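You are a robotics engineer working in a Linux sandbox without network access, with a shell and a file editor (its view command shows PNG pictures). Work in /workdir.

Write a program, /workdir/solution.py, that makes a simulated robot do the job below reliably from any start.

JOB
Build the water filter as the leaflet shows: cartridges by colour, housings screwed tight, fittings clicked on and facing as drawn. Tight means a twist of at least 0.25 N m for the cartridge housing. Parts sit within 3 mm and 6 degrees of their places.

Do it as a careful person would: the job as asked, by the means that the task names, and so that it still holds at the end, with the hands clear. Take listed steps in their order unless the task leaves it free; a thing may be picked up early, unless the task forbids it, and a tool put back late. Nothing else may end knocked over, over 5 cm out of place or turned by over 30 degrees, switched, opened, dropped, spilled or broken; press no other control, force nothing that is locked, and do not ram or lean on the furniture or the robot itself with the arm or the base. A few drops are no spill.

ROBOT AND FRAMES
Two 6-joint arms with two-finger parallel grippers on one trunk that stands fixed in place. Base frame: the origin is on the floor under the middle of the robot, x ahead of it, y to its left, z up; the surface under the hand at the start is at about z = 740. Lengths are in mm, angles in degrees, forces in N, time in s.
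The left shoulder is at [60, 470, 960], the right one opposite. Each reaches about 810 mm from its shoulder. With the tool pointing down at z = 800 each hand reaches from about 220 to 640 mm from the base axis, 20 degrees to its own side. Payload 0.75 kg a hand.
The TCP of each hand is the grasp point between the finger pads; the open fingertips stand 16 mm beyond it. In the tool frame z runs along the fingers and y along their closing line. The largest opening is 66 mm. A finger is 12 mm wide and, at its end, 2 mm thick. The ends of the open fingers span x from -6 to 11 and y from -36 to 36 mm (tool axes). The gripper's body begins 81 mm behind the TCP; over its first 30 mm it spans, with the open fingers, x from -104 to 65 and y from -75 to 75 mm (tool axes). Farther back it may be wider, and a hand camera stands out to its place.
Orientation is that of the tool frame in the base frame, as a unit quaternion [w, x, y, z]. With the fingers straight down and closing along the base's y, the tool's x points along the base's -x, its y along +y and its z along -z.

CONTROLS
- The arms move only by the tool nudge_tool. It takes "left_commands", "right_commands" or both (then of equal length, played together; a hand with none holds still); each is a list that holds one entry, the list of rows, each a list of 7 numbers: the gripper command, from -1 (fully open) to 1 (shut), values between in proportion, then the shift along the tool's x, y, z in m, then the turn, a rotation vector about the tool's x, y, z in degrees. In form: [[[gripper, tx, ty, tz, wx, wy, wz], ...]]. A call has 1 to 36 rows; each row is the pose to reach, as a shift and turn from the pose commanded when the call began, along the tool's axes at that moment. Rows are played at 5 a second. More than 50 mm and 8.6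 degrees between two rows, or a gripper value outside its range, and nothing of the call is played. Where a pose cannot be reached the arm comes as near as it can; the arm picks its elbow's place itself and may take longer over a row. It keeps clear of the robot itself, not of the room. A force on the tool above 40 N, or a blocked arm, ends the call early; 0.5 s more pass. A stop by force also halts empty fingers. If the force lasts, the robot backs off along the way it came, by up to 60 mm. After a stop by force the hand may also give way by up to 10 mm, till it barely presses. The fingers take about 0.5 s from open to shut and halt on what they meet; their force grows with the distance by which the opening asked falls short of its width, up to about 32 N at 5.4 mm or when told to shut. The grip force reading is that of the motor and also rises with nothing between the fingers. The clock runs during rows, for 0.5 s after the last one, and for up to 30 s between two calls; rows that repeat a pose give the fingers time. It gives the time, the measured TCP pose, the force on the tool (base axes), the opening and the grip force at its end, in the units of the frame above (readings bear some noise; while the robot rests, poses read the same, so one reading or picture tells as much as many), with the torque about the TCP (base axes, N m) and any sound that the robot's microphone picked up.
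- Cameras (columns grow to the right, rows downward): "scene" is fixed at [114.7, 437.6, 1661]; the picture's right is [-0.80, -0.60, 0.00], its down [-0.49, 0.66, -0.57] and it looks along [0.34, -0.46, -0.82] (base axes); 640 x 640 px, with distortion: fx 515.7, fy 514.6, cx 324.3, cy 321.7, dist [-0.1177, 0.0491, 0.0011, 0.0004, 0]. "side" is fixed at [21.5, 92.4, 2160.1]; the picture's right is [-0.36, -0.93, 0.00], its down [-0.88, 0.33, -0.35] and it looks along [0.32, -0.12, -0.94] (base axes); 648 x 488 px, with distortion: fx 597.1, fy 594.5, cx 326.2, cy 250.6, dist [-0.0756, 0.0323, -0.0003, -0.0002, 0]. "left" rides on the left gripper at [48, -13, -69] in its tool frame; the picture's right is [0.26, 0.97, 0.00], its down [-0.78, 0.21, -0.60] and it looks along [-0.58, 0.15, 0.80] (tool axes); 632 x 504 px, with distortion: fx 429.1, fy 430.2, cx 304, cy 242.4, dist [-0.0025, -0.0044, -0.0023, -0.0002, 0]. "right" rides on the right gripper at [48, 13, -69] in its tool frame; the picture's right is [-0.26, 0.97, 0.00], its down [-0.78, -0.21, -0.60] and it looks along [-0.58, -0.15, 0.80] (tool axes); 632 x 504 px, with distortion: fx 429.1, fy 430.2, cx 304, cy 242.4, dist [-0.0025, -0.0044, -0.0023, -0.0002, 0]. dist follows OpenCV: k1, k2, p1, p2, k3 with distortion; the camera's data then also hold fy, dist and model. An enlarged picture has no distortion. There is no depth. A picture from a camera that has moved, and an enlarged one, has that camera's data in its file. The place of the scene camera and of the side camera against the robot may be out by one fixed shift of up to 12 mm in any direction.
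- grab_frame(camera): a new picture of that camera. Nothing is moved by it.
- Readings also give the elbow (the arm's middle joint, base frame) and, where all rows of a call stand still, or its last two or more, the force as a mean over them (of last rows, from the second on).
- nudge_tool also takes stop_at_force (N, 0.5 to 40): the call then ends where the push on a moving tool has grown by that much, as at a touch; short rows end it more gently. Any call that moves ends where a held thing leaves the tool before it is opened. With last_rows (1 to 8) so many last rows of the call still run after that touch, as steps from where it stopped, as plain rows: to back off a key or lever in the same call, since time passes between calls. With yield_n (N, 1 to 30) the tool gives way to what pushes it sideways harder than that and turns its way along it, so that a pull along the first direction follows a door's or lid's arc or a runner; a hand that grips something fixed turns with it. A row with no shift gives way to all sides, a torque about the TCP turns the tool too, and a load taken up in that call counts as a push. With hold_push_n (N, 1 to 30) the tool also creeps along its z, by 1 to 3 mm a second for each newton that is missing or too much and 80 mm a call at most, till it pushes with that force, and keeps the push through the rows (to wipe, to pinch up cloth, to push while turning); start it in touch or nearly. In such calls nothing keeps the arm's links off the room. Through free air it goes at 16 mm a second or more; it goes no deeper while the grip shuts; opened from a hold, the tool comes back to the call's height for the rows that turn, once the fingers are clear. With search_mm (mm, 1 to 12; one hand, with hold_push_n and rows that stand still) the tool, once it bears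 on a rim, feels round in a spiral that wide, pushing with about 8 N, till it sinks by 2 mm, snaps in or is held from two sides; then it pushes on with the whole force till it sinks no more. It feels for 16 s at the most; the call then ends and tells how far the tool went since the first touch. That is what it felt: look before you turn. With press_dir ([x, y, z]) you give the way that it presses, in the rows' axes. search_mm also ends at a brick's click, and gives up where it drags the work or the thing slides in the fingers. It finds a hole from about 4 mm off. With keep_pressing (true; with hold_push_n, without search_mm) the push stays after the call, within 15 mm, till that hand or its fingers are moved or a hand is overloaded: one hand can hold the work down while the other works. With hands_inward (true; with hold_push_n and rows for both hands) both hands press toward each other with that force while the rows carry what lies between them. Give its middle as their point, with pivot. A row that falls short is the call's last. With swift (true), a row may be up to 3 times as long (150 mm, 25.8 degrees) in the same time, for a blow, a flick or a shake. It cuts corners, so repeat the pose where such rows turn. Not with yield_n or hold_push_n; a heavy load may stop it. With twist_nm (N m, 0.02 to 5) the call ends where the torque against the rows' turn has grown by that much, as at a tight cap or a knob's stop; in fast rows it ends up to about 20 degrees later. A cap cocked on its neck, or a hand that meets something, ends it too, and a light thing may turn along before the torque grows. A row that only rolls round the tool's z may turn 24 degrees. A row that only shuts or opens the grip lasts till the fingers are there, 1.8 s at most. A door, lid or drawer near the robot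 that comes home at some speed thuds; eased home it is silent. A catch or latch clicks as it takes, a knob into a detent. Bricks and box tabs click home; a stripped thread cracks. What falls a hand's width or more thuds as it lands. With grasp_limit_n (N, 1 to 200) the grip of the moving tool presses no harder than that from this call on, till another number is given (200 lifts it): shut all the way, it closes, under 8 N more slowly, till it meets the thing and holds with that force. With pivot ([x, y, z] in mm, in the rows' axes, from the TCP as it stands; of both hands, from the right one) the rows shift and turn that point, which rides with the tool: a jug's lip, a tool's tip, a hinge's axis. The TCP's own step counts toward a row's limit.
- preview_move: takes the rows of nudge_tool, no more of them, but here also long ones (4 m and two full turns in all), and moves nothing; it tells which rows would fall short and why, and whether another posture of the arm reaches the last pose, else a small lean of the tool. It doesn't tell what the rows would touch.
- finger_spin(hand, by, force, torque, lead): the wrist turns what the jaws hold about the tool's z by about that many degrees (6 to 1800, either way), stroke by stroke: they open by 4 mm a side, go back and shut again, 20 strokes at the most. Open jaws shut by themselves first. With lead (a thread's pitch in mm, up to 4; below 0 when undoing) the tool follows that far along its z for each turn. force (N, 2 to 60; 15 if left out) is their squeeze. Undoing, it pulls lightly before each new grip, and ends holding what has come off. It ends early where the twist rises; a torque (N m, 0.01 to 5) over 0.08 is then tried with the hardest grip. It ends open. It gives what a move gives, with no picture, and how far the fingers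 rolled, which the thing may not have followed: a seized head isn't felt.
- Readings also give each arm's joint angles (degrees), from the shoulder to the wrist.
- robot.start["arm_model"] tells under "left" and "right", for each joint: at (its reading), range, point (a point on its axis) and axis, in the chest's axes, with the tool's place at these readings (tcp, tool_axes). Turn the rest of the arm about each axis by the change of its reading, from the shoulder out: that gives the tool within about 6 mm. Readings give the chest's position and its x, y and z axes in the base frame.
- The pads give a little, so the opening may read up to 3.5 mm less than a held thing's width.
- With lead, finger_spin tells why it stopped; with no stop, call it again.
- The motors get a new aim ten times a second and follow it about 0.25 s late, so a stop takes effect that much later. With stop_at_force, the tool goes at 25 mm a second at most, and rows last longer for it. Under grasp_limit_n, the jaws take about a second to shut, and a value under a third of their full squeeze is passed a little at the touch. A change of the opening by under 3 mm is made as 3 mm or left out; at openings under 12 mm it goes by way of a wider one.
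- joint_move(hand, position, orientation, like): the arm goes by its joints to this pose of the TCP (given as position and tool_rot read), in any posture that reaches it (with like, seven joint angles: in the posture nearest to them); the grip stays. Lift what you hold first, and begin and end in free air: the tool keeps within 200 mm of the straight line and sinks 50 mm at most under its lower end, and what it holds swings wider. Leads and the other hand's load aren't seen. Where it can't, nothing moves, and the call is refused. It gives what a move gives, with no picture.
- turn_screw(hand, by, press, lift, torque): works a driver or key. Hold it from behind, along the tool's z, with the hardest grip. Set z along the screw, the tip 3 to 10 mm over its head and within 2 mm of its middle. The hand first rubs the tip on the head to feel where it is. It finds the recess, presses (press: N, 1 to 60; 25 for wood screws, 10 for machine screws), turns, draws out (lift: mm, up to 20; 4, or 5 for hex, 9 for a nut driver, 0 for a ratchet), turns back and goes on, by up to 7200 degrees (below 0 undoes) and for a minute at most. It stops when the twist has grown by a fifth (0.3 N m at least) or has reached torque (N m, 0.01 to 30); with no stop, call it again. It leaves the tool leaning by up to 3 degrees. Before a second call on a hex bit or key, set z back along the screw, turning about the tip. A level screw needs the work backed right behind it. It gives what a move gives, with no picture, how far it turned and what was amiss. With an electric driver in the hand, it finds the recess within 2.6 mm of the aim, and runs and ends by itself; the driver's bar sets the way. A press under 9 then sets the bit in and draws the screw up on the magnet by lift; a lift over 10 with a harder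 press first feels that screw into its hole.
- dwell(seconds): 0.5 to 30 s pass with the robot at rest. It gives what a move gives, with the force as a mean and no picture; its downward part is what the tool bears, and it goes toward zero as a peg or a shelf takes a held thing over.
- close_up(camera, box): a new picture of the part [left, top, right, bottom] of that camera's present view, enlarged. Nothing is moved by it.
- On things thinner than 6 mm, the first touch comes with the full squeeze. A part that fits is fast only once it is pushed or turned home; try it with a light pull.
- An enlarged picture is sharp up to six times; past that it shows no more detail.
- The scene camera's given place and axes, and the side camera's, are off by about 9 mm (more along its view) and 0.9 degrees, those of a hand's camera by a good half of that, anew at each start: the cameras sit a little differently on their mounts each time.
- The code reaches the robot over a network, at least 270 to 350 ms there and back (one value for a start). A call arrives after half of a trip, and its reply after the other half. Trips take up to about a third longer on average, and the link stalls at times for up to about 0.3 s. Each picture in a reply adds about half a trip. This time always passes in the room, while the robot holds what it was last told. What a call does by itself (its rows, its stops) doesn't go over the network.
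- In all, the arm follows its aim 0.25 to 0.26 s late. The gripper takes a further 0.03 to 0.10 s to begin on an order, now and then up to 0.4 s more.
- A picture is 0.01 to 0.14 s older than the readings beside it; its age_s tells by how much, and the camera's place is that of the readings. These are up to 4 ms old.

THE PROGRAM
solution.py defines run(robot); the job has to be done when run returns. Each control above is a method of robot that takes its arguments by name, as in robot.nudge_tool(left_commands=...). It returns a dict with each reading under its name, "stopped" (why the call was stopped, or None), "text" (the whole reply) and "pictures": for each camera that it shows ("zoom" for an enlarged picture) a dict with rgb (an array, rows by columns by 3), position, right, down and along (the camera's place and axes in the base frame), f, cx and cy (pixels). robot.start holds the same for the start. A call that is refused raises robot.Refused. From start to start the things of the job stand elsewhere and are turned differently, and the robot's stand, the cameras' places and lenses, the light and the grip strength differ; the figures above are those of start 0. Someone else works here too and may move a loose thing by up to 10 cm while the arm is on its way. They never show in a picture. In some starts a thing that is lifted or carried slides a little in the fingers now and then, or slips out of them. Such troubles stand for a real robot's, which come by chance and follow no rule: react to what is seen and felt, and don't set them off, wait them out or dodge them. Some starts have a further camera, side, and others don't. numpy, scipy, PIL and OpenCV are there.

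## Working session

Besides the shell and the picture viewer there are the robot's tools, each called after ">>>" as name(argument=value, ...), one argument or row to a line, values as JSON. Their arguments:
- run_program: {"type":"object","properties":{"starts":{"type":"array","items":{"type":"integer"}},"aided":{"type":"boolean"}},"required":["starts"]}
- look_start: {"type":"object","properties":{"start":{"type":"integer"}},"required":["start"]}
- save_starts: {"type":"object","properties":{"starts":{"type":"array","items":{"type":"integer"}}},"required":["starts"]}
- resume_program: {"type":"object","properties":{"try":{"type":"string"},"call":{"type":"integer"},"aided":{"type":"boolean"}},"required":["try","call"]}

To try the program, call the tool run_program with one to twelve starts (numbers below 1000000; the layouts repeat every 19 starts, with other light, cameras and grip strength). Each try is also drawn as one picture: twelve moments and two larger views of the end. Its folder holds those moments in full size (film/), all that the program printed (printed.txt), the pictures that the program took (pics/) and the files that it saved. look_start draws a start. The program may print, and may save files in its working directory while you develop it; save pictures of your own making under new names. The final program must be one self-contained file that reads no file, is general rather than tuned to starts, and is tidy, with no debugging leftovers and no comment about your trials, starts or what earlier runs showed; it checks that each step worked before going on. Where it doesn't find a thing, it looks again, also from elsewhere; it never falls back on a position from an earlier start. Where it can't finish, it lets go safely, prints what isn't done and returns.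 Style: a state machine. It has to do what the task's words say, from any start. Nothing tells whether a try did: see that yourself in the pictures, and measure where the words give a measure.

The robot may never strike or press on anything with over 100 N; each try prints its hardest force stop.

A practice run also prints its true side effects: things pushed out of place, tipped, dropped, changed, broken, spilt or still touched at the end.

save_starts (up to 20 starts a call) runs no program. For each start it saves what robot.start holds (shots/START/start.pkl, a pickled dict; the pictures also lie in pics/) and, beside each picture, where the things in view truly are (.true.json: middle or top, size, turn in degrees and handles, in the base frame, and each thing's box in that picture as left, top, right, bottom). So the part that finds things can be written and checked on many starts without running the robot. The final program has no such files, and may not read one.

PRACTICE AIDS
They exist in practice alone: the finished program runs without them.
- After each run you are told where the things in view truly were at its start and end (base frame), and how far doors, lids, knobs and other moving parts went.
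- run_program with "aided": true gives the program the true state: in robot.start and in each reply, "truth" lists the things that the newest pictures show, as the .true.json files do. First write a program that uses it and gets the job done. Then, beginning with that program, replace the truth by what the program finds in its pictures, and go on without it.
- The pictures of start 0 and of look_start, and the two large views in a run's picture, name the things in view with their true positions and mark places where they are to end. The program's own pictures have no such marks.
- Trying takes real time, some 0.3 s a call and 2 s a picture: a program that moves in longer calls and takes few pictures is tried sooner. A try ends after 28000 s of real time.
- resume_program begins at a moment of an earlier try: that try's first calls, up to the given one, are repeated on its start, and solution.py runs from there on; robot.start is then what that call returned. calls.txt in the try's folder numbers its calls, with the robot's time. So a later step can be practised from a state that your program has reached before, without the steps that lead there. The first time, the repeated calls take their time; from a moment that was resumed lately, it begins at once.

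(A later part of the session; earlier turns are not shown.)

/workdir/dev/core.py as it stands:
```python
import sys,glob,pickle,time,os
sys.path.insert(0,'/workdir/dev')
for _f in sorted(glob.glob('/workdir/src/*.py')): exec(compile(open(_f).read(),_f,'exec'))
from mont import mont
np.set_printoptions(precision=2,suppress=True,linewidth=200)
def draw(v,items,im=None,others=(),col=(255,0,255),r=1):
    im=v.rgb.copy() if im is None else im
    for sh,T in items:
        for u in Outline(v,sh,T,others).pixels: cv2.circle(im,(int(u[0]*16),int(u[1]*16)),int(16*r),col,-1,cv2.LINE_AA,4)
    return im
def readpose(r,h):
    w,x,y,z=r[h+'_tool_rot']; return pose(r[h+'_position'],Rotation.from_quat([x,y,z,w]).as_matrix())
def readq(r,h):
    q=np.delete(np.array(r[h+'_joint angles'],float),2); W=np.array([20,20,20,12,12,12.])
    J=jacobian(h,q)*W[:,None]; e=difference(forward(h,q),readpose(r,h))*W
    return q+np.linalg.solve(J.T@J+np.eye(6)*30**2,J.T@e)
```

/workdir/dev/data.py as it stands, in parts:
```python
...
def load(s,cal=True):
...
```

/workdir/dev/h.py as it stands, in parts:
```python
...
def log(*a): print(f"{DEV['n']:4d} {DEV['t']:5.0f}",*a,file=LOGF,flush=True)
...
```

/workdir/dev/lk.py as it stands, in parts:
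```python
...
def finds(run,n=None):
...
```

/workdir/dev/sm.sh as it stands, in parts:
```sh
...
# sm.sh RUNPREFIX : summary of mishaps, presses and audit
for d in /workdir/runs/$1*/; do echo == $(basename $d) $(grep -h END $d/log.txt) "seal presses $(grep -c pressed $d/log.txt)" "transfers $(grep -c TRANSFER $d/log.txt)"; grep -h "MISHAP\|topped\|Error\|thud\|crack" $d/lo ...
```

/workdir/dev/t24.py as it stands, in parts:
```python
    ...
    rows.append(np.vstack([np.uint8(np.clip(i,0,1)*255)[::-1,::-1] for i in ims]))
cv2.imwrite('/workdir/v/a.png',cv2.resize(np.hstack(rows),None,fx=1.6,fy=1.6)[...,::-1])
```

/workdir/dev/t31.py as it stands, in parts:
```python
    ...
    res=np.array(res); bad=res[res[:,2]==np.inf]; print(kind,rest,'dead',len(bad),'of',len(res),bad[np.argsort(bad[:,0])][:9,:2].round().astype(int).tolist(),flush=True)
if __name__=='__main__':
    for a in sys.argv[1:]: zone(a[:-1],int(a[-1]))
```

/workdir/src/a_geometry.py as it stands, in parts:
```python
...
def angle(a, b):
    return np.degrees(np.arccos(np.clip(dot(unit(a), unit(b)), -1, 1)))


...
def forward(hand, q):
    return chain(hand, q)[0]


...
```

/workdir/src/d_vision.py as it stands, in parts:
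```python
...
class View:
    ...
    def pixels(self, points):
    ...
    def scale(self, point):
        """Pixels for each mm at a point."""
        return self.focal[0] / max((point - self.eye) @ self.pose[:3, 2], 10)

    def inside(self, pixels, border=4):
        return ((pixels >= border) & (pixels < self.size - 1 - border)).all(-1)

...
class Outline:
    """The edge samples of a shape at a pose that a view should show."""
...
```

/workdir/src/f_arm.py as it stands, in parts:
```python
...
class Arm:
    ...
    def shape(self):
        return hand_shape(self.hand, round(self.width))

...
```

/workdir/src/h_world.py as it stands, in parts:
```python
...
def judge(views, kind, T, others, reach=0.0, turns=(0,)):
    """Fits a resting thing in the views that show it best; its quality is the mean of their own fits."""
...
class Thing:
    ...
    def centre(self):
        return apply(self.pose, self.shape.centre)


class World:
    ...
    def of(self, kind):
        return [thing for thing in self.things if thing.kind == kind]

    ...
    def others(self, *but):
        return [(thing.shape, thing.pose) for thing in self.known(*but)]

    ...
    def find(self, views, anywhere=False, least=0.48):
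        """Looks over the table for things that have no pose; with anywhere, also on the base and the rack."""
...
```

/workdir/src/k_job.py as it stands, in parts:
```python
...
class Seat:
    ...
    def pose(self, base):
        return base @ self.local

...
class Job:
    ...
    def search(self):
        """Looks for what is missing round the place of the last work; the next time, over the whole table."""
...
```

>>> run_program(
  starts=[63,64,65,67,69,70,71,72],
)

```text
start 63: the program ran to its end; ended at 2796 s after 1051 calls; force stops 0; side effects: none; picture: runs/051_start63/film.png
truly, at the start (base frame, mm): water filter base middle [484.0, -99.0, 770.0], turned -90.0 degrees; housing seal middle [550.0, 308.0, 766.0], turned -95.0 degrees; sediment cartridge middle [353.0, 206.0, 782.0], turned 94.0 degrees; cartridge plug middle [337.0, 133.0, 750.0], turned 46.0 degrees; housing seal middle [544.0, 240.0, 766.0], turned -95.0 degrees; carbon cartridge middle [363.0, 71.0, 782.0], turned -160.0 degrees; cartridge plug middle [647.0, 250.0, 750.0], turned -17.0 degrees; housing seal middle [538.0, 173.0, 766.0], turned -95.0 degrees; resin cartridge middle [356.0, 278.0, 782.0], turned 144.0 degrees; cartridge plug middle [290.0, 101.0, 750.0], turned -64.0 degrees; inlet strainer middle [289.0, 6.0, 751.0], turned -154.0 degrees; chrome collar middle [593.0, -207.0, 744.0], turned 110.0 degrees; chrome collar middle [264.0, -154.0, 744.0], turned -46.0 degrees; cartridge housing middle [596.0, -316.0, 796.0], turned -67.0 degrees; cartridge housing middle [629.0, -432.0, 768.0], turned 162.0 degrees; cartridge housing middle [473.0, -345.0, 796.0], turned -92.0 degrees
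truly, at the end (base frame, mm): water filter base middle [484.0, -99.0, 770.0], turned -90.0 degrees; housing seal middle [484.0, -100.0, 772.0], turned -55.0 degrees; sediment cartridge middle [484.0, -15.0, 827.0], turned -116.0 degrees; cartridge plug middle [484.0, -15.0, 870.0], turned 165.0 degrees; housing seal middle [484.0, -15.0, 772.0], turned -52.0 degrees; carbon cartridge middle [484.0, -99.0, 827.0], turned -130.0 degrees; cartridge plug middle [479.0, -98.0, 881.0], turned -102.0 degrees; housing seal middle [484.0, -184.0, 772.0], turned -142.0 degrees; resin cartridge middle [483.0, -183.0, 827.0], turned -155.0 degrees; cartridge plug middle [353.0, 218.0, 750.0], turned -2.0 degrees; inlet strainer middle [289.0, 6.0, 751.0], turned -154.0 degrees; chrome collar middle [593.0, -207.0, 744.0], turned 110.0 degrees; chrome collar middle [264.0, -154.0, 744.0], turned -46.0 degrees; cartridge housing middle [596.0, -316.0, 796.0], turned -67.0 degrees; cartridge housing middle [629.0, -432.0, 768.0], turned 162.0 degrees; cartridge housing middle [473.0, -345.0, 796.0], turned -92.0 degrees
Setback: let fall.
Setback: let fall.
Setback: let fall.
Setback: the sediment has slid in the fingers.
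Setback: the carbon has slid in the fingers.
Setback: the resin has slid in the fingers.
Setback: let fall.
Setback: let fall.
Setback: there is no way to move the plug.
Setback: there is no way to move the plug.
Setback: there is no way to move the plug.
Setback: there is no way to move the plug.
Setback: the plug does not sit right.
Setback: the plug is not where it was.
Setback: the plug is not found.
Setback: 'faucet' is not in list.
Setback: 'faucet' is not in list.
Not done: step 4: plug, step 4: plug.
seated 7 of 9 calls 1051

start 64: the program ran to its end; ended at 4009 s after 1506 calls; force stops 0; side effects: none; picture: runs/051_start64/film.png
truly, at the start (base frame, mm): water filter base middle [490.0, -200.0, 770.0], turned -90.0 degrees; housing seal middle [525.0, 243.0, 766.0], turned -84.0 degrees; sediment cartridge middle [271.0, 18.0, 782.0], turned -65.0 degrees; cartridge plug middle [302.0, 131.0, 750.0], turned -137.0 degrees; housing seal middle [532.0, 175.0, 766.0], turned -84.0 degrees; carbon cartridge middle [343.0, -26.0, 782.0], turned 10.0 degrees; cartridge plug middle [308.0, 78.0, 750.0], turned -137.0 degrees; housing seal middle [540.0, 108.0, 766.0], turned -84.0 degrees; resin cartridge middle [390.0, 51.0, 782.0], turned 155.0 degrees; cartridge plug middle [349.0, 192.0, 750.0], turned -136.0 degrees; inlet strainer middle [391.0, -18.0, 751.0], turned 99.0 degrees; chrome collar middle [378.0, -265.0, 744.0], turned -69.0 degrees; chrome collar middle [387.0, -189.0, 744.0], turned 39.0 degrees; cartridge housing middle [668.0, -453.0, 768.0], turned -110.0 degrees; cartridge housing middle [470.0, -647.0, 768.0], turned 123.0 degrees; cartridge housing middle [445.0, -448.0, 768.0], turned -176.0 degrees
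truly, at the end (base frame, mm): water filter base middle [490.0, -200.0, 770.0], turned -90.0 degrees; housing seal middle [490.0, -116.0, 772.0], turned 161.0 degrees; sediment cartridge middle [490.0, -116.0, 827.0], turned -95.0 degrees; cartridge plug middle [490.0, -116.0, 870.0], turned -127.0 degrees; housing seal middle [490.0, -201.0, 772.0], turned -43.0 degrees; carbon cartridge middle [490.0, -200.0, 827.0], turned -128.0 degrees; cartridge plug middle [490.0, -200.0, 870.0], turned -84.0 degrees; housing seal middle [490.0, -284.0, 772.0], turned -108.0 degrees; resin cartridge middle [490.0, -284.0, 827.0], turned -76.0 degrees; cartridge plug middle [402.0, 211.0, 750.0], turned -1.0 degrees; inlet strainer middle [391.0, -18.0, 751.0], turned 99.0 degrees; chrome collar middle [378.0, -265.0, 744.0], turned -69.0 degrees; chrome collar middle [387.0, -189.0, 744.0], turned 39.0 degrees; cartridge housing middle [668.0, -453.0, 768.0], turned -110.0 degrees; cartridge housing middle [470.0, -647.0, 768.0], turned 123.0 degrees; cartridge housing middle [445.0, -448.0, 768.0], turned -176.0 degrees
Setback: let fall.
Setback: let fall.
Setback: let fall.
Setback: the sediment has slid in the fingers.
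Setback: the carbon has slid in the fingers.
Setback: the resin has slid in the fingers.
Setback: let fall.
Setback: let fall.
Setback: there is no way to move the plug.
Setback: there is no way to move the plug.
Setback: there is no way to move the plug.
Setback: there is no way to move the plug.
Setback: there is no way to move the plug.
Setback: there is no way to move the plug.
Setback: there is no way to move the plug.
Setback: there is no way to move the plug.
Setback: there is no way to move the plug.
Setback: there is no way to move the plug.
Not done: step 4: plug.
seated 8 of 9 calls 1506

start 65: the program ran to its end; ended at 3404 s after 1282 calls; force stops 0; side effects: none; picture: runs/051_start65/film.png
truly, at the start (base frame, mm): water filter base middle [490.0, 0.0, 770.0], turned -90.0 degrees; housing seal middle [530.0, 400.0, 766.0], turned -87.0 degrees; sediment cartridge middle [283.0, 218.0, 782.0], turned -47.0 degrees; cartridge plug middle [505.0, 475.0, 750.0], turned 99.0 degrees; housing seal middle [533.0, 332.0, 766.0], turned -87.0 degrees; carbon cartridge middle [365.0, 133.0, 782.0], turned 51.0 degrees; cartridge plug middle [359.0, 455.0, 750.0], turned 101.0 degrees; housing seal middle [536.0, 264.0, 766.0], turned -87.0 degrees; resin cartridge middle [392.0, 315.0, 782.0], turned -94.0 degrees; cartridge plug middle [732.0, 392.0, 750.0], turned -20.0 degrees; inlet strainer middle [308.0, 48.0, 751.0], turned 114.0 degrees; chrome collar middle [359.0, 62.0, 744.0], turned 94.0 degrees; chrome collar middle [356.0, -435.0, 744.0], turned -122.0 degrees; cartridge housing middle [564.0, -252.0, 768.0], turned -19.0 degrees; cartridge housing middle [583.0, -399.0, 768.0], turned 106.0 degrees; cartridge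 housing middle [390.0, -226.0, 796.0], turned -90.0 degrees
truly, at the end (base frame, mm): water filter base middle [489.0, -1.0, 770.0], turned -90.0 degrees; housing seal middle [530.0, 400.0, 766.0], turned -87.0 degrees; sediment cartridge middle [283.0, 218.0, 782.0], turned -47.0 degrees; cartridge plug middle [505.0, 475.0, 750.0], turned 99.0 degrees; housing seal middle [533.0, 332.0, 766.0], turned -87.0 degrees; carbon cartridge middle [365.0, 133.0, 782.0], turned 51.0 degrees; cartridge plug middle [359.0, 455.0, 750.0], turned 101.0 degrees; housing seal middle [536.0, 264.0, 766.0], turned -87.0 degrees; resin cartridge middle [392.0, 315.0, 782.0], turned -94.0 degrees; cartridge plug middle [732.0, 392.0, 750.0], turned -20.0 degrees; inlet strainer middle [348.0, 35.0, 751.0], turned 65.0 degrees; chrome collar middle [359.0, 62.0, 744.0], turned 94.0 degrees; chrome collar middle [356.0, -435.0, 744.0], turned -122.0 degrees; cartridge housing middle [489.0, -85.0, 831.0], turned -128.0 degrees; cartridge housing middle [490.0, 83.0, 831.0], turned 179.0 degrees; cartridge housing middle [489.0, -1.0, 831.0], turned -51.0 degrees
Setback: the housing has slid in the fingers.
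Setback: let fall.
Setback: let fall.
Setback: let fall.
Setback: there is no way to move the strainer.
Setback: there is no way to move the strainer.
Setback: there is no way to move the strainer.
Setback: there is no way to move the strainer.
Setback: there is no way to move the strainer.
Setback: there is no way to move the strainer.
Setback: there is no way to move the strainer.
Setback: there is no way to move the strainer.
Setback: there is no way to move the strainer.
Not done: step 6: strainer.
seated 3 of 4 calls 1282

start 67: the program ran to its end; ended at 1424 s after 566 calls; force stops 0; side effects: none; picture: runs/051_start67/film.png
truly, at the start (base frame, mm): water filter base middle [490.0, -100.0, 770.0], turned -90.0 degrees; housing seal middle [537.0, 284.0, 766.0], turned -91.0 degrees; sediment cartridge middle [275.0, 135.0, 782.0], turned 70.0 degrees; cartridge plug middle [403.0, 90.0, 750.0], turned -173.0 degrees; housing seal middle [535.0, 216.0, 766.0], turned -91.0 degrees; carbon cartridge middle [289.0, -100.0, 782.0], turned -153.0 degrees; cartridge plug middle [370.0, 145.0, 750.0], turned 96.0 degrees; housing seal middle [534.0, 148.0, 766.0], turned -91.0 degrees; resin cartridge middle [371.0, 223.0, 782.0], turned 123.0 degrees; cartridge plug middle [633.0, 111.0, 750.0], turned 58.0 degrees; inlet strainer middle [282.0, 226.0, 751.0], turned 84.0 degrees; chrome collar middle [571.0, -491.0, 744.0], turned 82.0 degrees; chrome collar middle [363.0, -81.0, 744.0], turned -179.0 degrees; cartridge housing middle [590.0, -364.0, 768.0], turned -113.0 degrees; cartridge housing middle [655.0, -506.0, 768.0], turned -67.0 degrees; cartridge housing middle [362.0, -256.0, 796.0], turned -113.0 degrees
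truly, at the end (base frame, mm): water filter base middle [488.0, -100.0, 770.0], turned -89.0 degrees; housing seal middle [537.0, 284.0, 766.0], turned -91.0 degrees; sediment cartridge middle [275.0, 135.0, 782.0], turned 70.0 degrees; cartridge plug middle [403.0, 90.0, 750.0], turned -173.0 degrees; housing seal middle [535.0, 216.0, 766.0], turned -91.0 degrees; carbon cartridge middle [289.0, -100.0, 782.0], turned -153.0 degrees; cartridge plug middle [370.0, 145.0, 750.0], turned 96.0 degrees; housing seal middle [534.0, 148.0, 766.0], turned -91.0 degrees; resin cartridge middle [371.0, 223.0, 782.0], turned 123.0 degrees; cartridge plug middle [633.0, 111.0, 750.0], turned 58.0 degrees; inlet strainer middle [282.0, 226.0, 751.0], turned 84.0 degrees; chrome collar middle [571.0, -491.0, 744.0], turned 82.0 degrees; chrome collar middle [363.0, -81.0, 744.0], turned -179.0 degrees; cartridge housing middle [488.0, -100.0, 831.0], turned -147.0 degrees; cartridge housing middle [805.0, -434.0, 768.0], turned -158.0 degrees; cartridge housing middle [487.0, -16.0, 831.0], turned -51.0 degrees
Setback: the housing has slid in the fingers.
Setback: the housing is slipping from the fingers.
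Setback: let fall.
Setback: there is no way to move the housing.
Setback: there is no way to move the housing.
Setback: the housing is not found.
Setback: 'faucet' is not in list.
Setback: 'faucet' is not in list.
Setback: 'faucet' is not in list.
Setback: 'faucet' is not in list.
Setback: 'faucet' is not in list.
Setback: 'faucet' is not in list.
Not done: step 5: housing, step 6: strainer.
seated 2 of 4 calls 566

start 69: the program ran to its end; ended at 2837 s after 1008 calls; force stops 0; side effects: none; picture: runs/051_start69/film.png
truly, at the start (base frame, mm): water filter base middle [525.0, -140.0, 770.0], turned -92.0 degrees; housing seal middle [593.0, 281.0, 766.0], turned -68.0 degrees; sediment cartridge middle [385.0, -7.0, 782.0], turned 132.0 degrees; cartridge plug middle [378.0, 273.0, 750.0], turned -104.0 degrees; housing seal middle [619.0, 218.0, 766.0], turned -68.0 degrees; carbon cartridge middle [419.0, -105.0, 782.0], turned 127.0 degrees; cartridge plug middle [672.0, -133.0, 750.0], turned -96.0 degrees; housing seal middle [644.0, 155.0, 766.0], turned -68.0 degrees; resin cartridge middle [363.0, 147.0, 782.0], turned 144.0 degrees; cartridge plug middle [363.0, 213.0, 750.0], turned -112.0 degrees; inlet strainer middle [626.0, -98.0, 751.0], turned 162.0 degrees; chrome collar middle [344.0, -425.0, 744.0], turned 10.0 degrees; chrome collar middle [644.0, -266.0, 744.0], turned -30.0 degrees; cartridge housing middle [697.0, -450.0, 768.0], turned -26.0 degrees; cartridge housing middle [735.0, -556.0, 768.0], turned -9.0 degrees; cartridge housing middle [483.0, -388.0, 796.0], turned -65.0 degrees
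truly, at the end (base frame, mm): water filter base middle [525.0, -140.0, 770.0], turned -92.0 degrees; housing seal middle [593.0, 281.0, 766.0], turned -68.0 degrees; sediment cartridge middle [385.0, -7.0, 782.0], turned 132.0 degrees; cartridge plug middle [378.0, 273.0, 750.0], turned -104.0 degrees; housing seal middle [619.0, 218.0, 766.0], turned -68.0 degrees; carbon cartridge middle [419.0, -105.0, 782.0], turned 127.0 degrees; cartridge plug middle [672.0, -133.0, 750.0], turned -96.0 degrees; housing seal middle [644.0, 155.0, 766.0], turned -68.0 degrees; resin cartridge middle [363.0, 147.0, 782.0], turned 144.0 degrees; cartridge plug middle [363.0, 213.0, 750.0], turned -112.0 degrees; inlet strainer middle [626.0, -98.0, 751.0], turned 162.0 degrees; chrome collar middle [344.0, -425.0, 744.0], turned 10.0 degrees; chrome collar middle [644.0, -266.0, 744.0], turned -30.0 degrees; cartridge housing middle [716.0, -410.0, 768.0], turned 65.0 degrees; cartridge housing middle [740.0, -520.0, 768.0], turned 82.0 degrees; cartridge housing middle [483.0, -388.0, 796.0], turned -65.0 degrees
Setback: let fall.
Setback: let fall.
Setback: there is no way to move the gauge.
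Setback: there is no way to move the gauge.
Setback: the gauge is not found.
Setback: the gauge is not found.
Setback: there is no way to move the gauge.
Setback: there is no way to move the gauge.
Setback: the gauge is not found.
Setback: the gauge is not found.
Setback: the gauge is not found.
Not done: step 7: gauge, step 8: collar, step 8: collar, step 9: faucet, step 9: cap.
seated 1 of 6 calls 1008

start 70: the program ran to its end; ended at 1766 s after 682 calls; force stops 0; side effects: none; picture: runs/051_start70/film.png
truly, at the start (base frame, mm): water filter base middle [509.0, 66.0, 770.0], turned -81.0 degrees; housing seal middle [503.0, 486.0, 766.0], turned -86.0 degrees; sediment cartridge middle [335.0, 238.0, 782.0], turned 15.0 degrees; cartridge plug middle [307.0, 290.0, 750.0], turned 77.0 degrees; housing seal middle [508.0, 418.0, 766.0], turned -86.0 degrees; carbon cartridge middle [295.0, 139.0, 782.0], turned 33.0 degrees; cartridge plug middle [700.0, 322.0, 750.0], turned 70.0 degrees; housing seal middle [512.0, 350.0, 766.0], turned -86.0 degrees; resin cartridge middle [352.0, 443.0, 782.0], turned 73.0 degrees; cartridge plug middle [376.0, 144.0, 750.0], turned 152.0 degrees; inlet strainer middle [659.0, 113.0, 751.0], turned -63.0 degrees; chrome collar middle [535.0, -277.0, 744.0], turned -91.0 degrees; chrome collar middle [280.0, -102.0, 744.0], turned -129.0 degrees; cartridge housing middle [581.0, -179.0, 768.0], turned 3.0 degrees; cartridge housing middle [581.0, -389.0, 768.0], turned 81.0 degrees; cartridge housing middle [453.0, -228.0, 796.0], turned -95.0 degrees
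truly, at the end (base frame, mm): water filter base middle [509.0, 66.0, 770.0], turned -81.0 degrees; housing seal middle [503.0, 486.0, 766.0], turned -86.0 degrees; sediment cartridge middle [335.0, 238.0, 782.0], turned 15.0 degrees; cartridge plug middle [307.0, 290.0, 750.0], turned 77.0 degrees; housing seal middle [508.0, 418.0, 766.0], turned -86.0 degrees; carbon cartridge middle [295.0, 139.0, 782.0], turned 33.0 degrees; cartridge plug middle [700.0, 322.0, 750.0], turned 70.0 degrees; housing seal middle [512.0, 350.0, 766.0], turned -86.0 degrees; resin cartridge middle [352.0, 443.0, 782.0], turned 73.0 degrees; cartridge plug middle [376.0, 144.0, 750.0], turned 152.0 degrees; inlet strainer middle [659.0, 113.0, 751.0], turned -63.0 degrees; chrome collar middle [505.0, -89.0, 774.0], turned 159.0 degrees; chrome collar middle [564.0, -80.0, 774.0], turned 60.0 degrees; cartridge housing middle [581.0, -179.0, 768.0], turned 3.0 degrees; cartridge housing middle [581.0, -389.0, 768.0], turned 81.0 degrees; cartridge housing middle [453.0, -228.0, 796.0], turned -95.0 degrees
Setback: let fall.
Setback: the gauge is not seen in the fingers.
Setback: let fall.
Setback: let fall.
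Setback: the faucet is not seen in the fingers.
Setback: the faucet is not on its pin.
Setback: let fall.
The water filter is built.
seated 6 of 6 calls 682

start 71: the program ran to its end; ended at 541 s after 157 calls; force stops 0; side effects: none; picture: runs/051_start71/film.png
truly, at the start (base frame, mm): water filter base middle [490.0, 50.0, 770.0], turned -90.0 degrees; housing seal middle [561.0, 444.0, 766.0], turned -80.0 degrees; sediment cartridge middle [359.0, 231.0, 782.0], turned 21.0 degrees; cartridge plug middle [368.0, 396.0, 750.0], turned 105.0 degrees; housing seal middle [573.0, 377.0, 766.0], turned -80.0 degrees; carbon cartridge middle [321.0, 73.0, 782.0], turned 115.0 degrees; cartridge plug middle [696.0, 451.0, 750.0], turned 18.0 degrees; housing seal middle [585.0, 310.0, 766.0], turned -80.0 degrees; resin cartridge middle [407.0, 292.0, 782.0], turned -163.0 degrees; cartridge plug middle [646.0, 187.0, 750.0], turned 130.0 degrees; inlet strainer middle [307.0, 388.0, 751.0], turned 83.0 degrees; chrome collar middle [314.0, -196.0, 744.0], turned 113.0 degrees; chrome collar middle [595.0, -384.0, 744.0], turned 170.0 degrees; cartridge housing middle [613.0, -151.0, 768.0], turned -23.0 degrees; cartridge housing middle [612.0, -250.0, 768.0], turned -170.0 degrees; cartridge housing middle [420.0, -195.0, 796.0], turned -88.0 degrees
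truly, at the end (base frame, mm): water filter base middle [490.0, 50.0, 770.0], turned -90.0 degrees; housing seal middle [561.0, 444.0, 766.0], turned -80.0 degrees; sediment cartridge middle [359.0, 231.0, 782.0], turned 21.0 degrees; cartridge plug middle [368.0, 396.0, 750.0], turned 105.0 degrees; housing seal middle [573.0, 377.0, 766.0], turned -80.0 degrees; carbon cartridge middle [321.0, 73.0, 782.0], turned 115.0 degrees; cartridge plug middle [696.0, 451.0, 750.0], turned 18.0 degrees; housing seal middle [585.0, 310.0, 766.0], turned -80.0 degrees; resin cartridge middle [407.0, 292.0, 782.0], turned -163.0 degrees; cartridge plug middle [646.0, 187.0, 750.0], turned 130.0 degrees; inlet strainer middle [307.0, 388.0, 751.0], turned 83.0 degrees; chrome collar middle [314.0, -196.0, 744.0], turned 113.0 degrees; chrome collar middle [595.0, -384.0, 744.0], turned 170.0 degrees; cartridge housing middle [613.0, -151.0, 768.0], turned -23.0 degrees; cartridge housing middle [612.0, -250.0, 768.0], turned -170.0 degrees; cartridge housing middle [421.0, -195.0, 796.0], turned -88.0 degrees
Setback: let fall.
Setback: 'housing' is not in list.
Setback: 'housing' is not in list.
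Setback: 'housing' is not in list.
Setback: 'housing' is not in list.
Setback: 'housing' is not in list.
Setback: 'housing' is not in list.
Setback: 'housing' is not in list.
Setback: 'housing' is not in list.
Setback: 'housing' is not in list.
Not done: step 7: elbow, step 7: gauge, step 8: collar, step 8: collar, step 9: faucet, step 9: cap.
seated 0 of 6 calls 157

start 72: the program ran to its end; ended at 4656 s after 1832 calls; force stops 0; side effects: none; picture: runs/051_start72/film.png
truly, at the start (base frame, mm): water filter base middle [560.0, -156.0, 770.0], turned -92.0 degrees; housing seal middle [553.0, 269.0, 766.0], turned -74.0 degrees; sediment cartridge middle [315.0, 54.0, 782.0], turned -129.0 degrees; cartridge plug middle [421.0, -83.0, 750.0], turned -29.0 degrees; housing seal middle [572.0, 203.0, 766.0], turned -74.0 degrees; carbon cartridge middle [355.0, -71.0, 782.0], turned -73.0 degrees; cartridge plug middle [456.0, 46.0, 750.0], turned 101.0 degrees; housing seal middle [590.0, 138.0, 766.0], turned -74.0 degrees; resin cartridge middle [392.0, 105.0, 782.0], turned 63.0 degrees; cartridge plug middle [704.0, 129.0, 750.0], turned -174.0 degrees; inlet strainer middle [444.0, -31.0, 751.0], turned 11.0 degrees; chrome collar middle [685.0, -251.0, 744.0], turned 81.0 degrees; chrome collar middle [318.0, -356.0, 744.0], turned -52.0 degrees; cartridge housing middle [595.0, -394.0, 796.0], turned -89.0 degrees; cartridge housing middle [672.0, -521.0, 768.0], turned 57.0 degrees; cartridge housing middle [511.0, -394.0, 796.0], turned -95.0 degrees
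truly, at the end (base frame, mm): water filter base middle [559.0, -156.0, 770.0], turned -92.0 degrees; housing seal middle [553.0, 269.0, 766.0], turned -74.0 degrees; sediment cartridge middle [315.0, 54.0, 782.0], turned -129.0 degrees; cartridge plug middle [421.0, -83.0, 750.0], turned -29.0 degrees; housing seal middle [572.0, 203.0, 766.0], turned -74.0 degrees; carbon cartridge middle [355.0, -71.0, 782.0], turned -73.0 degrees; cartridge plug middle [456.0, 46.0, 750.0], turned 101.0 degrees; housing seal middle [590.0, 138.0, 766.0], turned -74.0 degrees; resin cartridge middle [392.0, 105.0, 782.0], turned 63.0 degrees; cartridge plug middle [704.0, 129.0, 750.0], turned -174.0 degrees; inlet strainer middle [444.0, -31.0, 751.0], turned 11.0 degrees; chrome collar middle [524.0, -308.0, 774.0], turned -30.0 degrees; chrome collar middle [585.0, -309.0, 774.0], turned 11.0 degrees; cartridge housing middle [595.0, -394.0, 796.0], turned -89.0 degrees; cartridge housing middle [672.0, -521.0, 768.0], turned 57.0 degrees; cartridge housing middle [511.0, -394.0, 796.0], turned -95.0 degrees
Setback: the elbow has slid in the fingers.
Setback: the gauge is not where it was.
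Setback: stopped in row 6 (right hand): the held thing left the tool; the commanded pose is now the measured one.
Setback: let fall.
Setback: let fall.
Setback: let fall.
Setback: the cap is not found.
Setback: the cap is not found.
Setback: the cap is not found.
Setback: the cap is not found.
Setback: the cap is not found.
Setback: the cap is not found.
Setback: the cap is not found.
Setback: the cap is not found.
Setback: the cap is not found.
Setback: the cap is not found.
Not done: step 9: cap.
seated 5 of 6 calls 1832
```

```bash
cd /workdir; for s in 63 64 65 67 69 71 72 70; do echo "== $s"; grep -h "TROUBLE\|  find\|MISHAP\|TRANSFER" runs/051_start$s/log.txt | sed 's/  */ /g;s/^ //;s/\[ /[/g' | cut -d' ' -f1,3- | cut -c1-130 | awk '{k=$2 $3 $4 $5 $6 $7; if(k!=last && k!=l2) print; l2=last; last=k}' > /tmp/ev$s.txt; wc -l /tmp/ev$s.txt; done; tail -22 /tmp/ev63.txt; echo; tail -12 /tmp/ev64.txt;  echo; tail -8 /tmp/ev65.txt; echo; cat /tmp/ev67.txt | head -24
```

```text
== 63
53 /tmp/ev63.txt
== 64
54 /tmp/ev64.txt
== 65
23 /tmp/ev65.txt
== 67
19 /tmp/ev67.txt
== 69
24 /tmp/ev69.txt
== 71
5 /tmp/ev71.txt
== 72
36 /tmp/ev72.txt
== 70
37 /tmp/ev70.txt
430 TRANSFER resin right from [382. -19. 783.] tilt 0 at 68 lean 5 w 36 -> SEAT [479. -181. 785.] tilt 0 lean 5 cost 0.0
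454 TRANSFER plug right from [286. 103. 750.] tilt 0 at 16 lean 20 w 22.8 -> SEAT [479. -13. 860.] tilt 0 lean 20 cost 0.8
460 TROUBLE drop plug
465 MISHAP carry let fall
481 find [('plug', [347.0, 219.0, 749.0])]
481 TRANSFER plug left from [333. 134. 750.] tilt 0 at 17 lean 25 w 22.8 -> SEAT [477. -13. 860.] tilt 0 lean 25 cost 1.0
502 TRANSFER plug left from [644. 256. 749.] tilt 0 at 16 lean 45 w 22.8 -> SEAT [478. -97. 860.] tilt 0 lean 45 cost 2.1
510 TROUBLE drop plug
515 MISHAP carry let fall
531 find [('plug', [699.0, 243.0, 750.0])]
531 MISHAP choose there is no way to move the plug
600 find [('plug', [699.0, 244.0, 750.0])]
696 find [('plug', [698.0, 244.0, 751.0])]
797 find [('plug', [699.0, 244.0, 750.0])]
893 find [('plug', [703.0, 246.0, 750.0])]
893 TRANSFER plug left from [703. 246. 750.] tilt 60 at 17 lean 34 w 22.8 -> SEAT [479. -98. 860.] tilt 0 lean 50 cost 4.2
922 MISHAP check the plug does not sit right
928 TRANSFER plug right from [478. -98. 874.] tilt 1 at 17 lean 5 w 22.8 -> SEAT [479. -98. 860.] tilt 0 lean 5 cost 0.1
932 MISHAP pick the plug is not where it was
1031 find [('plug', None)]
1031 MISHAP search the plug is not found
1037 MISHAP Traceback (most recent call last):

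587 TRANSFER plug left from [323. 107. 750.] tilt 87 at 16 lean 47 w 22.8 -> table [387. -68. 739.] tilt 0 lean 40 cost 5.4
605 TRANSFER plug right from [389. -72. 749.] tilt 0 at 17 lean 0 w 22.8 -> SEAT [492. -196. 860.] tilt 0 lean 0 cost 0.0
630 MISHAP choose there is no way to move the plug
644 find [('plug', None)]
706 find [('plug', [402.0, 215.0, 750.0])]
706 MISHAP choose there is no way to move the plug
806 find [('plug', [402.0, 215.0, 749.0])]
905 find [('plug', [402.0, 215.0, 750.0])]
1202 find [('plug', [402.0, 215.0, 749.0])]
1301 find [('plug', [403.0, 215.0, 750.0])]
1400 find [('plug', [402.0, 215.0, 749.0])]
1499 find [('plug', [402.0, 215.0, 750.0])]

465 TRANSFER strainer left from [307. 47. 751.] tilt 0 at 19 lean 5 w 19.6 -> SEAT [520. 149. 771.] tilt 0 lean 5 cost 0.4
472 TROUBLE drop strainer
477 MISHAP carry let fall
493 find [('strainer', [348.0, 33.0, 750.0])]
493 MISHAP choose there is no way to move the strainer
664 find [('strainer', [348.0, 33.0, 751.0])]
766 find [('strainer', [348.0, 33.0, 750.0])]
1276 find [('strainer', [348.0, 33.0, 751.0])]

72 TRANSFER housing right from [368. -254. 795.] tilt 0 at 95 lean 25 w 55.0 -> SEAT [494. -13. 778.] tilt 0 lean 25 cost 0.5
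79 TROUBLE slide housing
85 MISHAP pick the housing has slid in the fingers
102 find [('housing', [370.0, -254.0, 796.0])]
102 TRANSFER housing right from [370. -254. 796.] tilt 0 at 95 lean 25 w 55.0 -> SEAT [494. -13. 778.] tilt 0 lean 25 cost 0.5
208 TRANSFER housing right from [598. -360. 768.] tilt 89 at 54 lean 34 w 50.5 -> SEAT [493. -97. 778.] tilt 0 lean 55 cost 2.1
211 TRANSFER housing right from [596. -360. 768.] tilt 90 at 54 lean 35 w 50.5 -> SEAT [493. -97. 778.] tilt 0 lean 55 cost 2.1
217 TROUBLE slide housing
222 MISHAP pick the housing is slipping from the fingers
239 find [('housing', [593.0, -360.0, 768.0])]
239 TRANSFER housing right from [593. -360. 768.] tilt 90 at 54 lean 35 w 50.5 -> SEAT [493. -97. 778.] tilt 0 lean 55 cost 2.1
336 TRANSFER housing right from [663. -502. 768.] tilt 90 at 56 lean 25 w 50.5 -> SEAT [495. -181. 779.] tilt 0 lean 75 cost 3.8
342 TROUBLE drop housing
347 MISHAP carry let fall
362 find [('housing', [812.0, -429.0, 768.0])]
362 MISHAP choose there is no way to move the housing
524 find [('housing', None)]
524 MISHAP search the housing is not found
529 MISHAP Traceback (most recent call last):
```

```bash
cd /workdir/dev && cat > t40.py <<'E'
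from lk import *
def show(run,n,kind,out):
    views,W,args=finds(run,n); miss=[t for t in W.of(kind) if t.pose is None]
    W.find(views,*args); t=miss[0]; print(run,n,kind,None if t.pose is None else (t.centre.round(1),'tilt',angle(t.pose[:3,2],Z).round(1),'axis',t.pose[:3,2].round(2),'y',t.pose[:3,1].round(2),judge(views,kind,t.pose,W.others(t)).quality))
    c=t.centre; ims=[]
    for v in sorted(views,key=lambda v:-v.scale(c)*v.inside(v.pixels(c),40))[:4]:
        u=v.pixels(c); r=int(max(t.shape.size*1.8,45)*v.scale(c)); K=320/(2*r)
        M=np.float32([[K,0,160-K*u[0]],[0,K,160-K*u[1]]]); im=cv2.warpAffine(v.rgb,M,(320,320),flags=cv2.INTER_CUBIC)
        for p in Outline(v,t.shape,t.pose,W.others(t)).pixels: p=(p-u)*K+160; cv2.circle(im,(int(p[0]*16),int(p[1]*16)),14,(255,0,255),-1,cv2.LINE_AA,4)
        ims.append(im)
    out.append(np.hstack(ims))
if __name__=='__main__':
    out=[]; a=sys.argv[1:]
    for k in range(0,len(a),3): show(a[k],int(a[k+1]),a[k+2],out)
    cv2.imwrite('/workdir/v/a.png',np.vstack(out)[...,::-1])
E
cat /tmp/ev69.txt | head -14; echo; cat /tmp/ev71.txt; echo; cat /tmp/ev72.txt | tail -12;  python3 t40.py 051_start63 531 plug 051_start64 706 plug 051_start65 493 strainer
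```

```text
72 TRANSFER elbow right from [320. -88. 753.] tilt 90 at 14 lean 0 w 31.0 -> table [623. -528. 755.] tilt 90 lean 1 cost 13.0
94 TRANSFER elbow right from [599. -531. 753.] tilt 90 at 12 lean 51 w 31.0 -> table [501. -608. 740.] tilt 0 lean 40 cost 8.1
110 TRANSFER elbow right from [510. -605. 762.] tilt 0 at 26 lean 40 w 31.0 -> SEAT [564. 1. 770.] tilt 0 lean 40 cost 2.3
116 TROUBLE drop elbow
121 MISHAP carry let fall
138 find [('elbow', [677.0, -706.0, 752.0])]
138 TRANSFER elbow right from [677. -706. 752.] tilt 89 at 12 lean 51 w 31.0 -> table [501. -608. 740.] tilt 0 lean 40 cost 8.5
154 TRANSFER elbow right from [513. -607. 762.] tilt 0 at 26 lean 40 w 31.0 -> SEAT [564. 1. 770.] tilt 0 lean 40 cost 2.3
205 TRANSFER gauge right from [381. -330. 751.] tilt 97 at 45 lean 45 w 42.0 -> table [660. -620. 740.] tilt 0 lean 54 cost 7.8
223 TRANSFER gauge right from [662. -621. 772.] tilt 0 at 44 lean 30 w 16.2 -> SEAT [503. 5. 770.] tilt 0 lean 30 cost 1.1
230 TROUBLE drop gauge
235 MISHAP carry let fall
251 find [('housing', [712.0, -422.0, 766.0]), ('housing', [734.0, -533.0, 766.0]), ('gauge', [808.0, -590.0, 750.0])]
251 MISHAP choose there is no way to move the gauge

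71 TRANSFER elbow left from [327. -95. 753.] tilt 90 at 13 lean 42 w 31.0 -> table [415. 452. 740.] tilt 0 lean 50 cost 8.7
80 TROUBLE drop elbow
85 MISHAP carry let fall
101 find [('elbow', [385.0, -177.0, 752.0])]
101 MISHAP Traceback (most recent call last):

625 MISHAP carry let fall
641 find [('collar', [686.0, -252.0, 744.0])]
641 TRANSFER collar right from [686. -252. 744.] tilt 0 at 9 lean 30 w 35.6 -> SEAT [526. -308. 770.] tilt 0 lean 30 cost 1.8
666 TRANSFER cap right from [691. -356. 752.] tilt 0 at 21 lean 20 w 29 -> table [440. -652. 740.] tilt 0 lean 20 cost 7.8
674 TROUBLE drop cap
679 MISHAP carry let fall
696 find [('cap', None)]
758 TRANSFER faucet right from [337. -360. 752.] tilt 95 at 39 lean 35 w 10.8 -> STAND [506. -480. 750.] tilt 0 lean 60 cost 8.7
815 TRANSFER faucet right from [484. -458. 816.] tilt 5 at 40 lean 15 w 10.8 -> SEAT [586. -310. 779.] tilt 0 lean 20 cost 0.4
852 TRANSFER faucet right from [585. -338. 845.] tilt 0 at 40 lean 10 w 10.8 -> SEAT [586. -310. 779.] tilt 0 lean 10 cost 0.1
878 find [('cap', None)]
940 MISHAP search the cap is not found
051_start63 531 plug (array([699.4, 243.1, 749.9]), 'tilt', np.float64(77.0), 'axis', array([ 0.97, -0.12,  0.22]), 'y', array([ 0.14,  0.99, -0.05]), np.float64(0.9023958405780517))
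051_start64 706 plug (array([402. , 214.8, 749.8]), 'tilt', np.float64(180.0), 'axis', array([ 0., -0., -1.]), 'y', array([ 0.,  1., -0.]), np.float64(0.8642221655110417))
051_start65 493 strainer (array([348. ,  33. , 750.1]), 'tilt', np.float64(179.9), 'axis', array([ 0., -0., -1.]), 'y', array([-0.,  1., -0.]), np.float64(0.8817113797647775))
```

View /workdir/v/a.png

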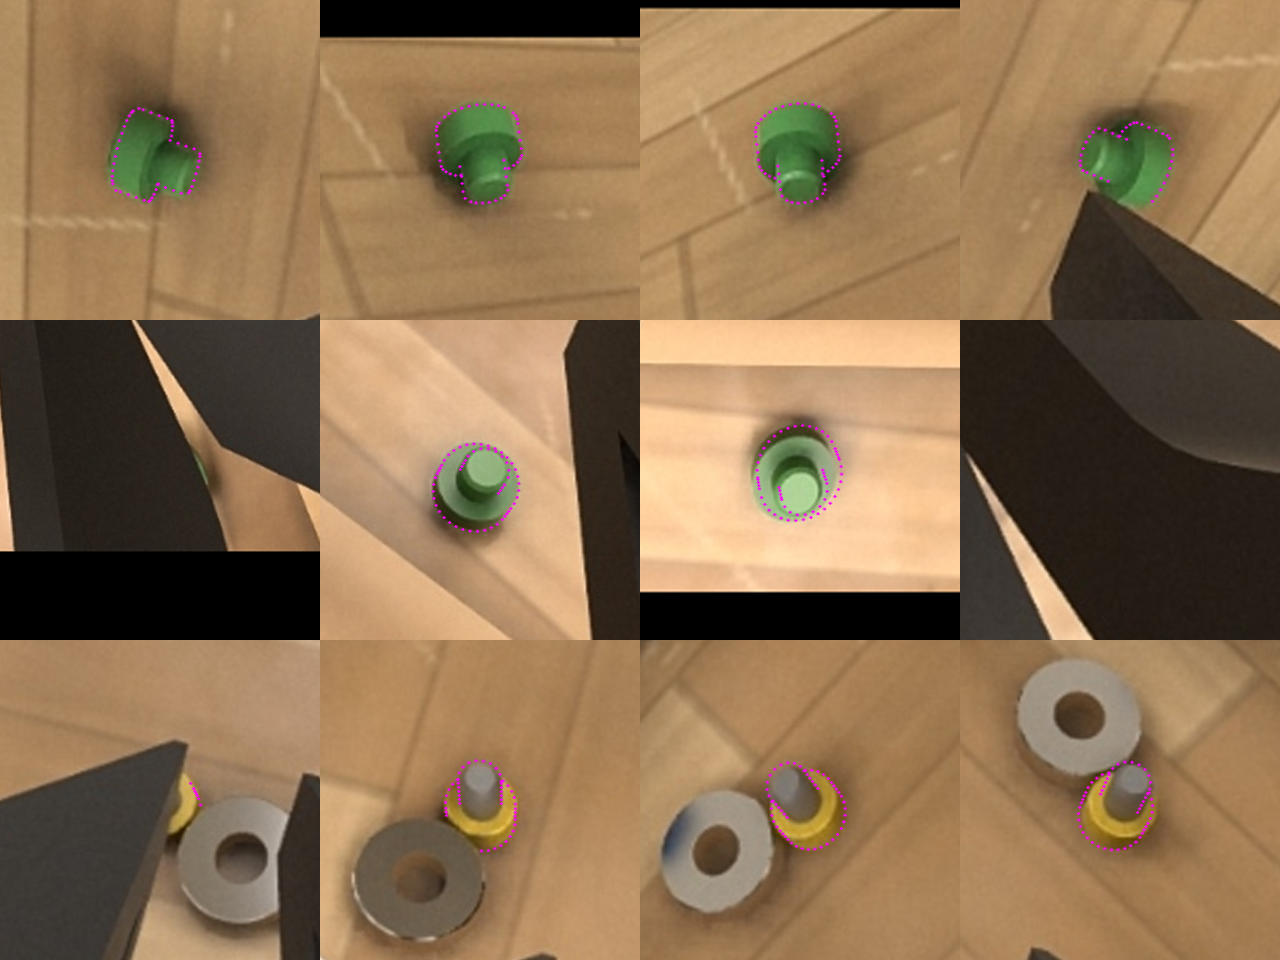

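```bash
cd /workdir && python3 dev/mont.py v/a.png 3 530 runs/051_start72/film/11* runs/051_start69/film/11* runs/051_start67/film/11*; cat dev/mont.py | head -20
```

```text
import sys, cv2, numpy as np, pickle
def mont(ims, out, cols=3, w=None):
    if w: ims=[cv2.resize(i,(w,int(i.shape[0]*w/i.shape[1])),interpolation=cv2.INTER_AREA) for i in ims]
    H=max(i.shape[0] for i in ims); W=max(i.shape[1] for i in ims)
    rows=(len(ims)+cols-1)//cols
    M=np.zeros((rows*H,cols*W,3),np.uint8)
    for k,i in enumerate(ims):
        if i.ndim==2: i=np.dstack([i]*3)
        M[k//cols*H:k//cols*H+i.shape[0],k%cols*W:k%cols*W+i.shape[1]]=i
    cv2.imwrite(out,M[...,::-1])
if __name__=='__main__':
    out,cols,w=sys.argv[1],int(sys.argv[2]),int(sys.argv[3])
    ims=[]
    for f in sys.argv[4:]:
        i=np.ascontiguousarray(cv2.imread(f)[...,::-1]); cv2.putText(i,f.split('/')[-1][:-4],(4,20),0,0.7,(255,0,255),2); ims.append(i)
    mont(ims,out,cols,w)
```

View /workdir/v/a.png

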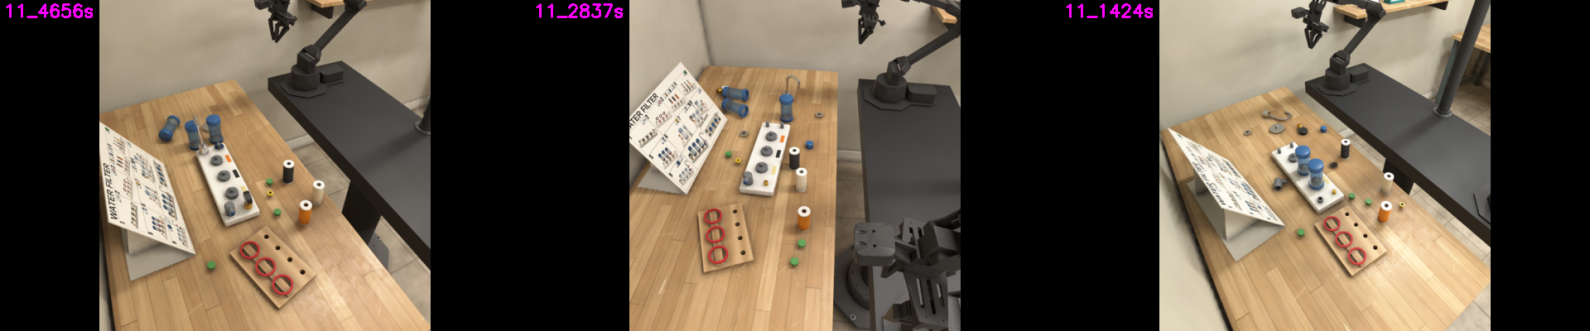

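```bash
cd /workdir/dev && cat > t41.py <<'E'
from lk import *
import re
for f in sorted(glob.glob('/workdir/runs/0[345]*/log.txt')):
    L=[re.sub(' +',' ',l.strip()) for l in open(f)]
    for i,l in enumerate(L):
        if '!!' in l and 'held thing left' in l:
            n=int(l.split()[0]); run=f.split('/')[-2]; tr=[x for x in L[:i] if 'TRANSFER' in x][-1]; fd=[x for x in L[i:] if ' find ' in x][:1]
            try:
                FR=[r for r in pickle.load(open(f.replace('log.txt','fr.pkl'),'rb')) if n-3<=r[1]<=n]; r=FR[-1]
                z0=forward(r[0],r[5])[2,3]; z1=forward(r[0],r[6])[2,3]; row=int(re.search(r'row (\d+)',l).group(1))
                print(run,'row',row,'rise %.0f'%(z1-z0),(forward(r[0],r[4][:row])[:,2,3]-z0).round(),'heard' in l,' '.join(tr.split()[3:11]),fd[0][9:90] if fd else '')
            except Exception as e: print(run,e)
E
python3 t41.py; grep -h "  find" ../runs/051_start7[02]/log.txt | head -12 | cut -c1-100; grep -h "TROUBLE\|TRANSFER" ../runs/051_start7[02]/log.txt | grep -B1 TROUBLE | grep TRANSFER | sed 's/  */ /g' | cut -c1-80
```

```text
034_start34 row 9 rise 29 [33. 34. 35. 36. 37. 38. 39. 41. 42.] False housing right from [549. -77. 829.] tilt 0 
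043_start24 row 7 rise 134 [ 27.  51.  76. 100. 125. 149. 174.] False housing right from [ 655. -540. 767.] tilt find [('housing', [646.0, -573.0, 796.0])]
046_start42 row 5 rise 52 [27. 51. 76. 83. 79.] False seal right from [ 487. -113. 782.] tilt ind [('seal', None)]
049_start50 row 6 rise 21 [39. 63. 67. 60. 54. 49.] False housing right from [ 726. -566. 767.] tilt find [('housing', None)]
049_start51 row 6 rise 57 [21. 46. 70. 85. 78. 72.] False faucet right from [ 472. -421. 752.] tilt find [('faucet', [547.0, -485.0, 750.0])]
050_start61 row 15 rise 247 [ 25.  49.  73.  98. 122. 147. 171. 196. 221. 251. 276. 297. 283. 270. 257.] True gauge right from [ 540. -709. 748.] tilt find [('gauge', None)]
051_start70 row 6 rise -8 [-4. -4. -4. -4. -4. -4.] False faucet right from [ 472. -421. 751.] tilt find [('faucet', [338.0, -292.0, 757.0])]
051_start72 row 6 rise 25 [17. 23. 29. 35. 41. 41.] False gauge right from [ 374. -146. 752.] tilt find [('gauge', [374.0, -147.0, 751.0])]
 101   275   find [('elbow', [356.0, 93.0, 754.0])]
 215   573   find [('gauge', [383.0, 70.0, 773.0])]
 288   754   find [('collar', [531.0, -276.0, 744.0])]
 337   857   find [('collar', [532.0, -277.0, 744.0])]
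 389   988   find [('faucet', [472.0, -421.0, 751.0])]
 494  1284   find [('faucet', [338.0, -292.0, 757.0])]
 631  1627   find [('cap', [677.0, -234.0, 752.0])]
 119   316   find [('plug', None), ('elbow', [436.0, -656.0, 761.0])]
 179   485   find [('plug', [705.0, 129.0, 750.0])]
 301   766   find [('gauge', None)]
 363   943   find [('gauge', [374.0, -146.0, 752.0])]
 472  1220   find [('gauge', [374.0, -147.0, 751.0])]
 72 201 TRANSFER elbow right from [354. -40. 753.] tilt 90 at 34 lean 42 w 47.3 
 182 492 TRANSFER gauge left from [378. 74. 773.] tilt 0 at 44 lean 0 w 42.0 -> 
 257 678 TRANSFER collar right from [ 526. -278. 745.] tilt 0 at 9 lean 20 w 35.
 310 797 TRANSFER collar right from [ 531. -276. 744.] tilt 0 at 9 lean 10 w 35.
 361 906 TRANSFER faucet right from [ 472. -421. 750.] tilt 96 at 53 lean 30 w 1
 604 1560 TRANSFER cap right from [ 682. -234. 752.] tilt 0 at 13 lean 30 w 29 -
 90 247 TRANSFER elbow right from [ 442. -654. 761.] tilt 0 at 12 lean 40 w 31.0
 264 660 TRANSFER gauge right from [ 372. -161. 752.] tilt 95 at 44 lean 35 w 42
 546 1404 TRANSFER collar right from [ 318. -357. 745.] tilt 0 at 7 lean 0 w 35.
 614 1533 TRANSFER collar right from [ 686. -252. 744.] tilt 0 at 9 lean 30 w 35
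 666 1642 TRANSFER cap right from [ 691. -356. 752.] tilt 0 at 21 lean 20 w 29 -
```

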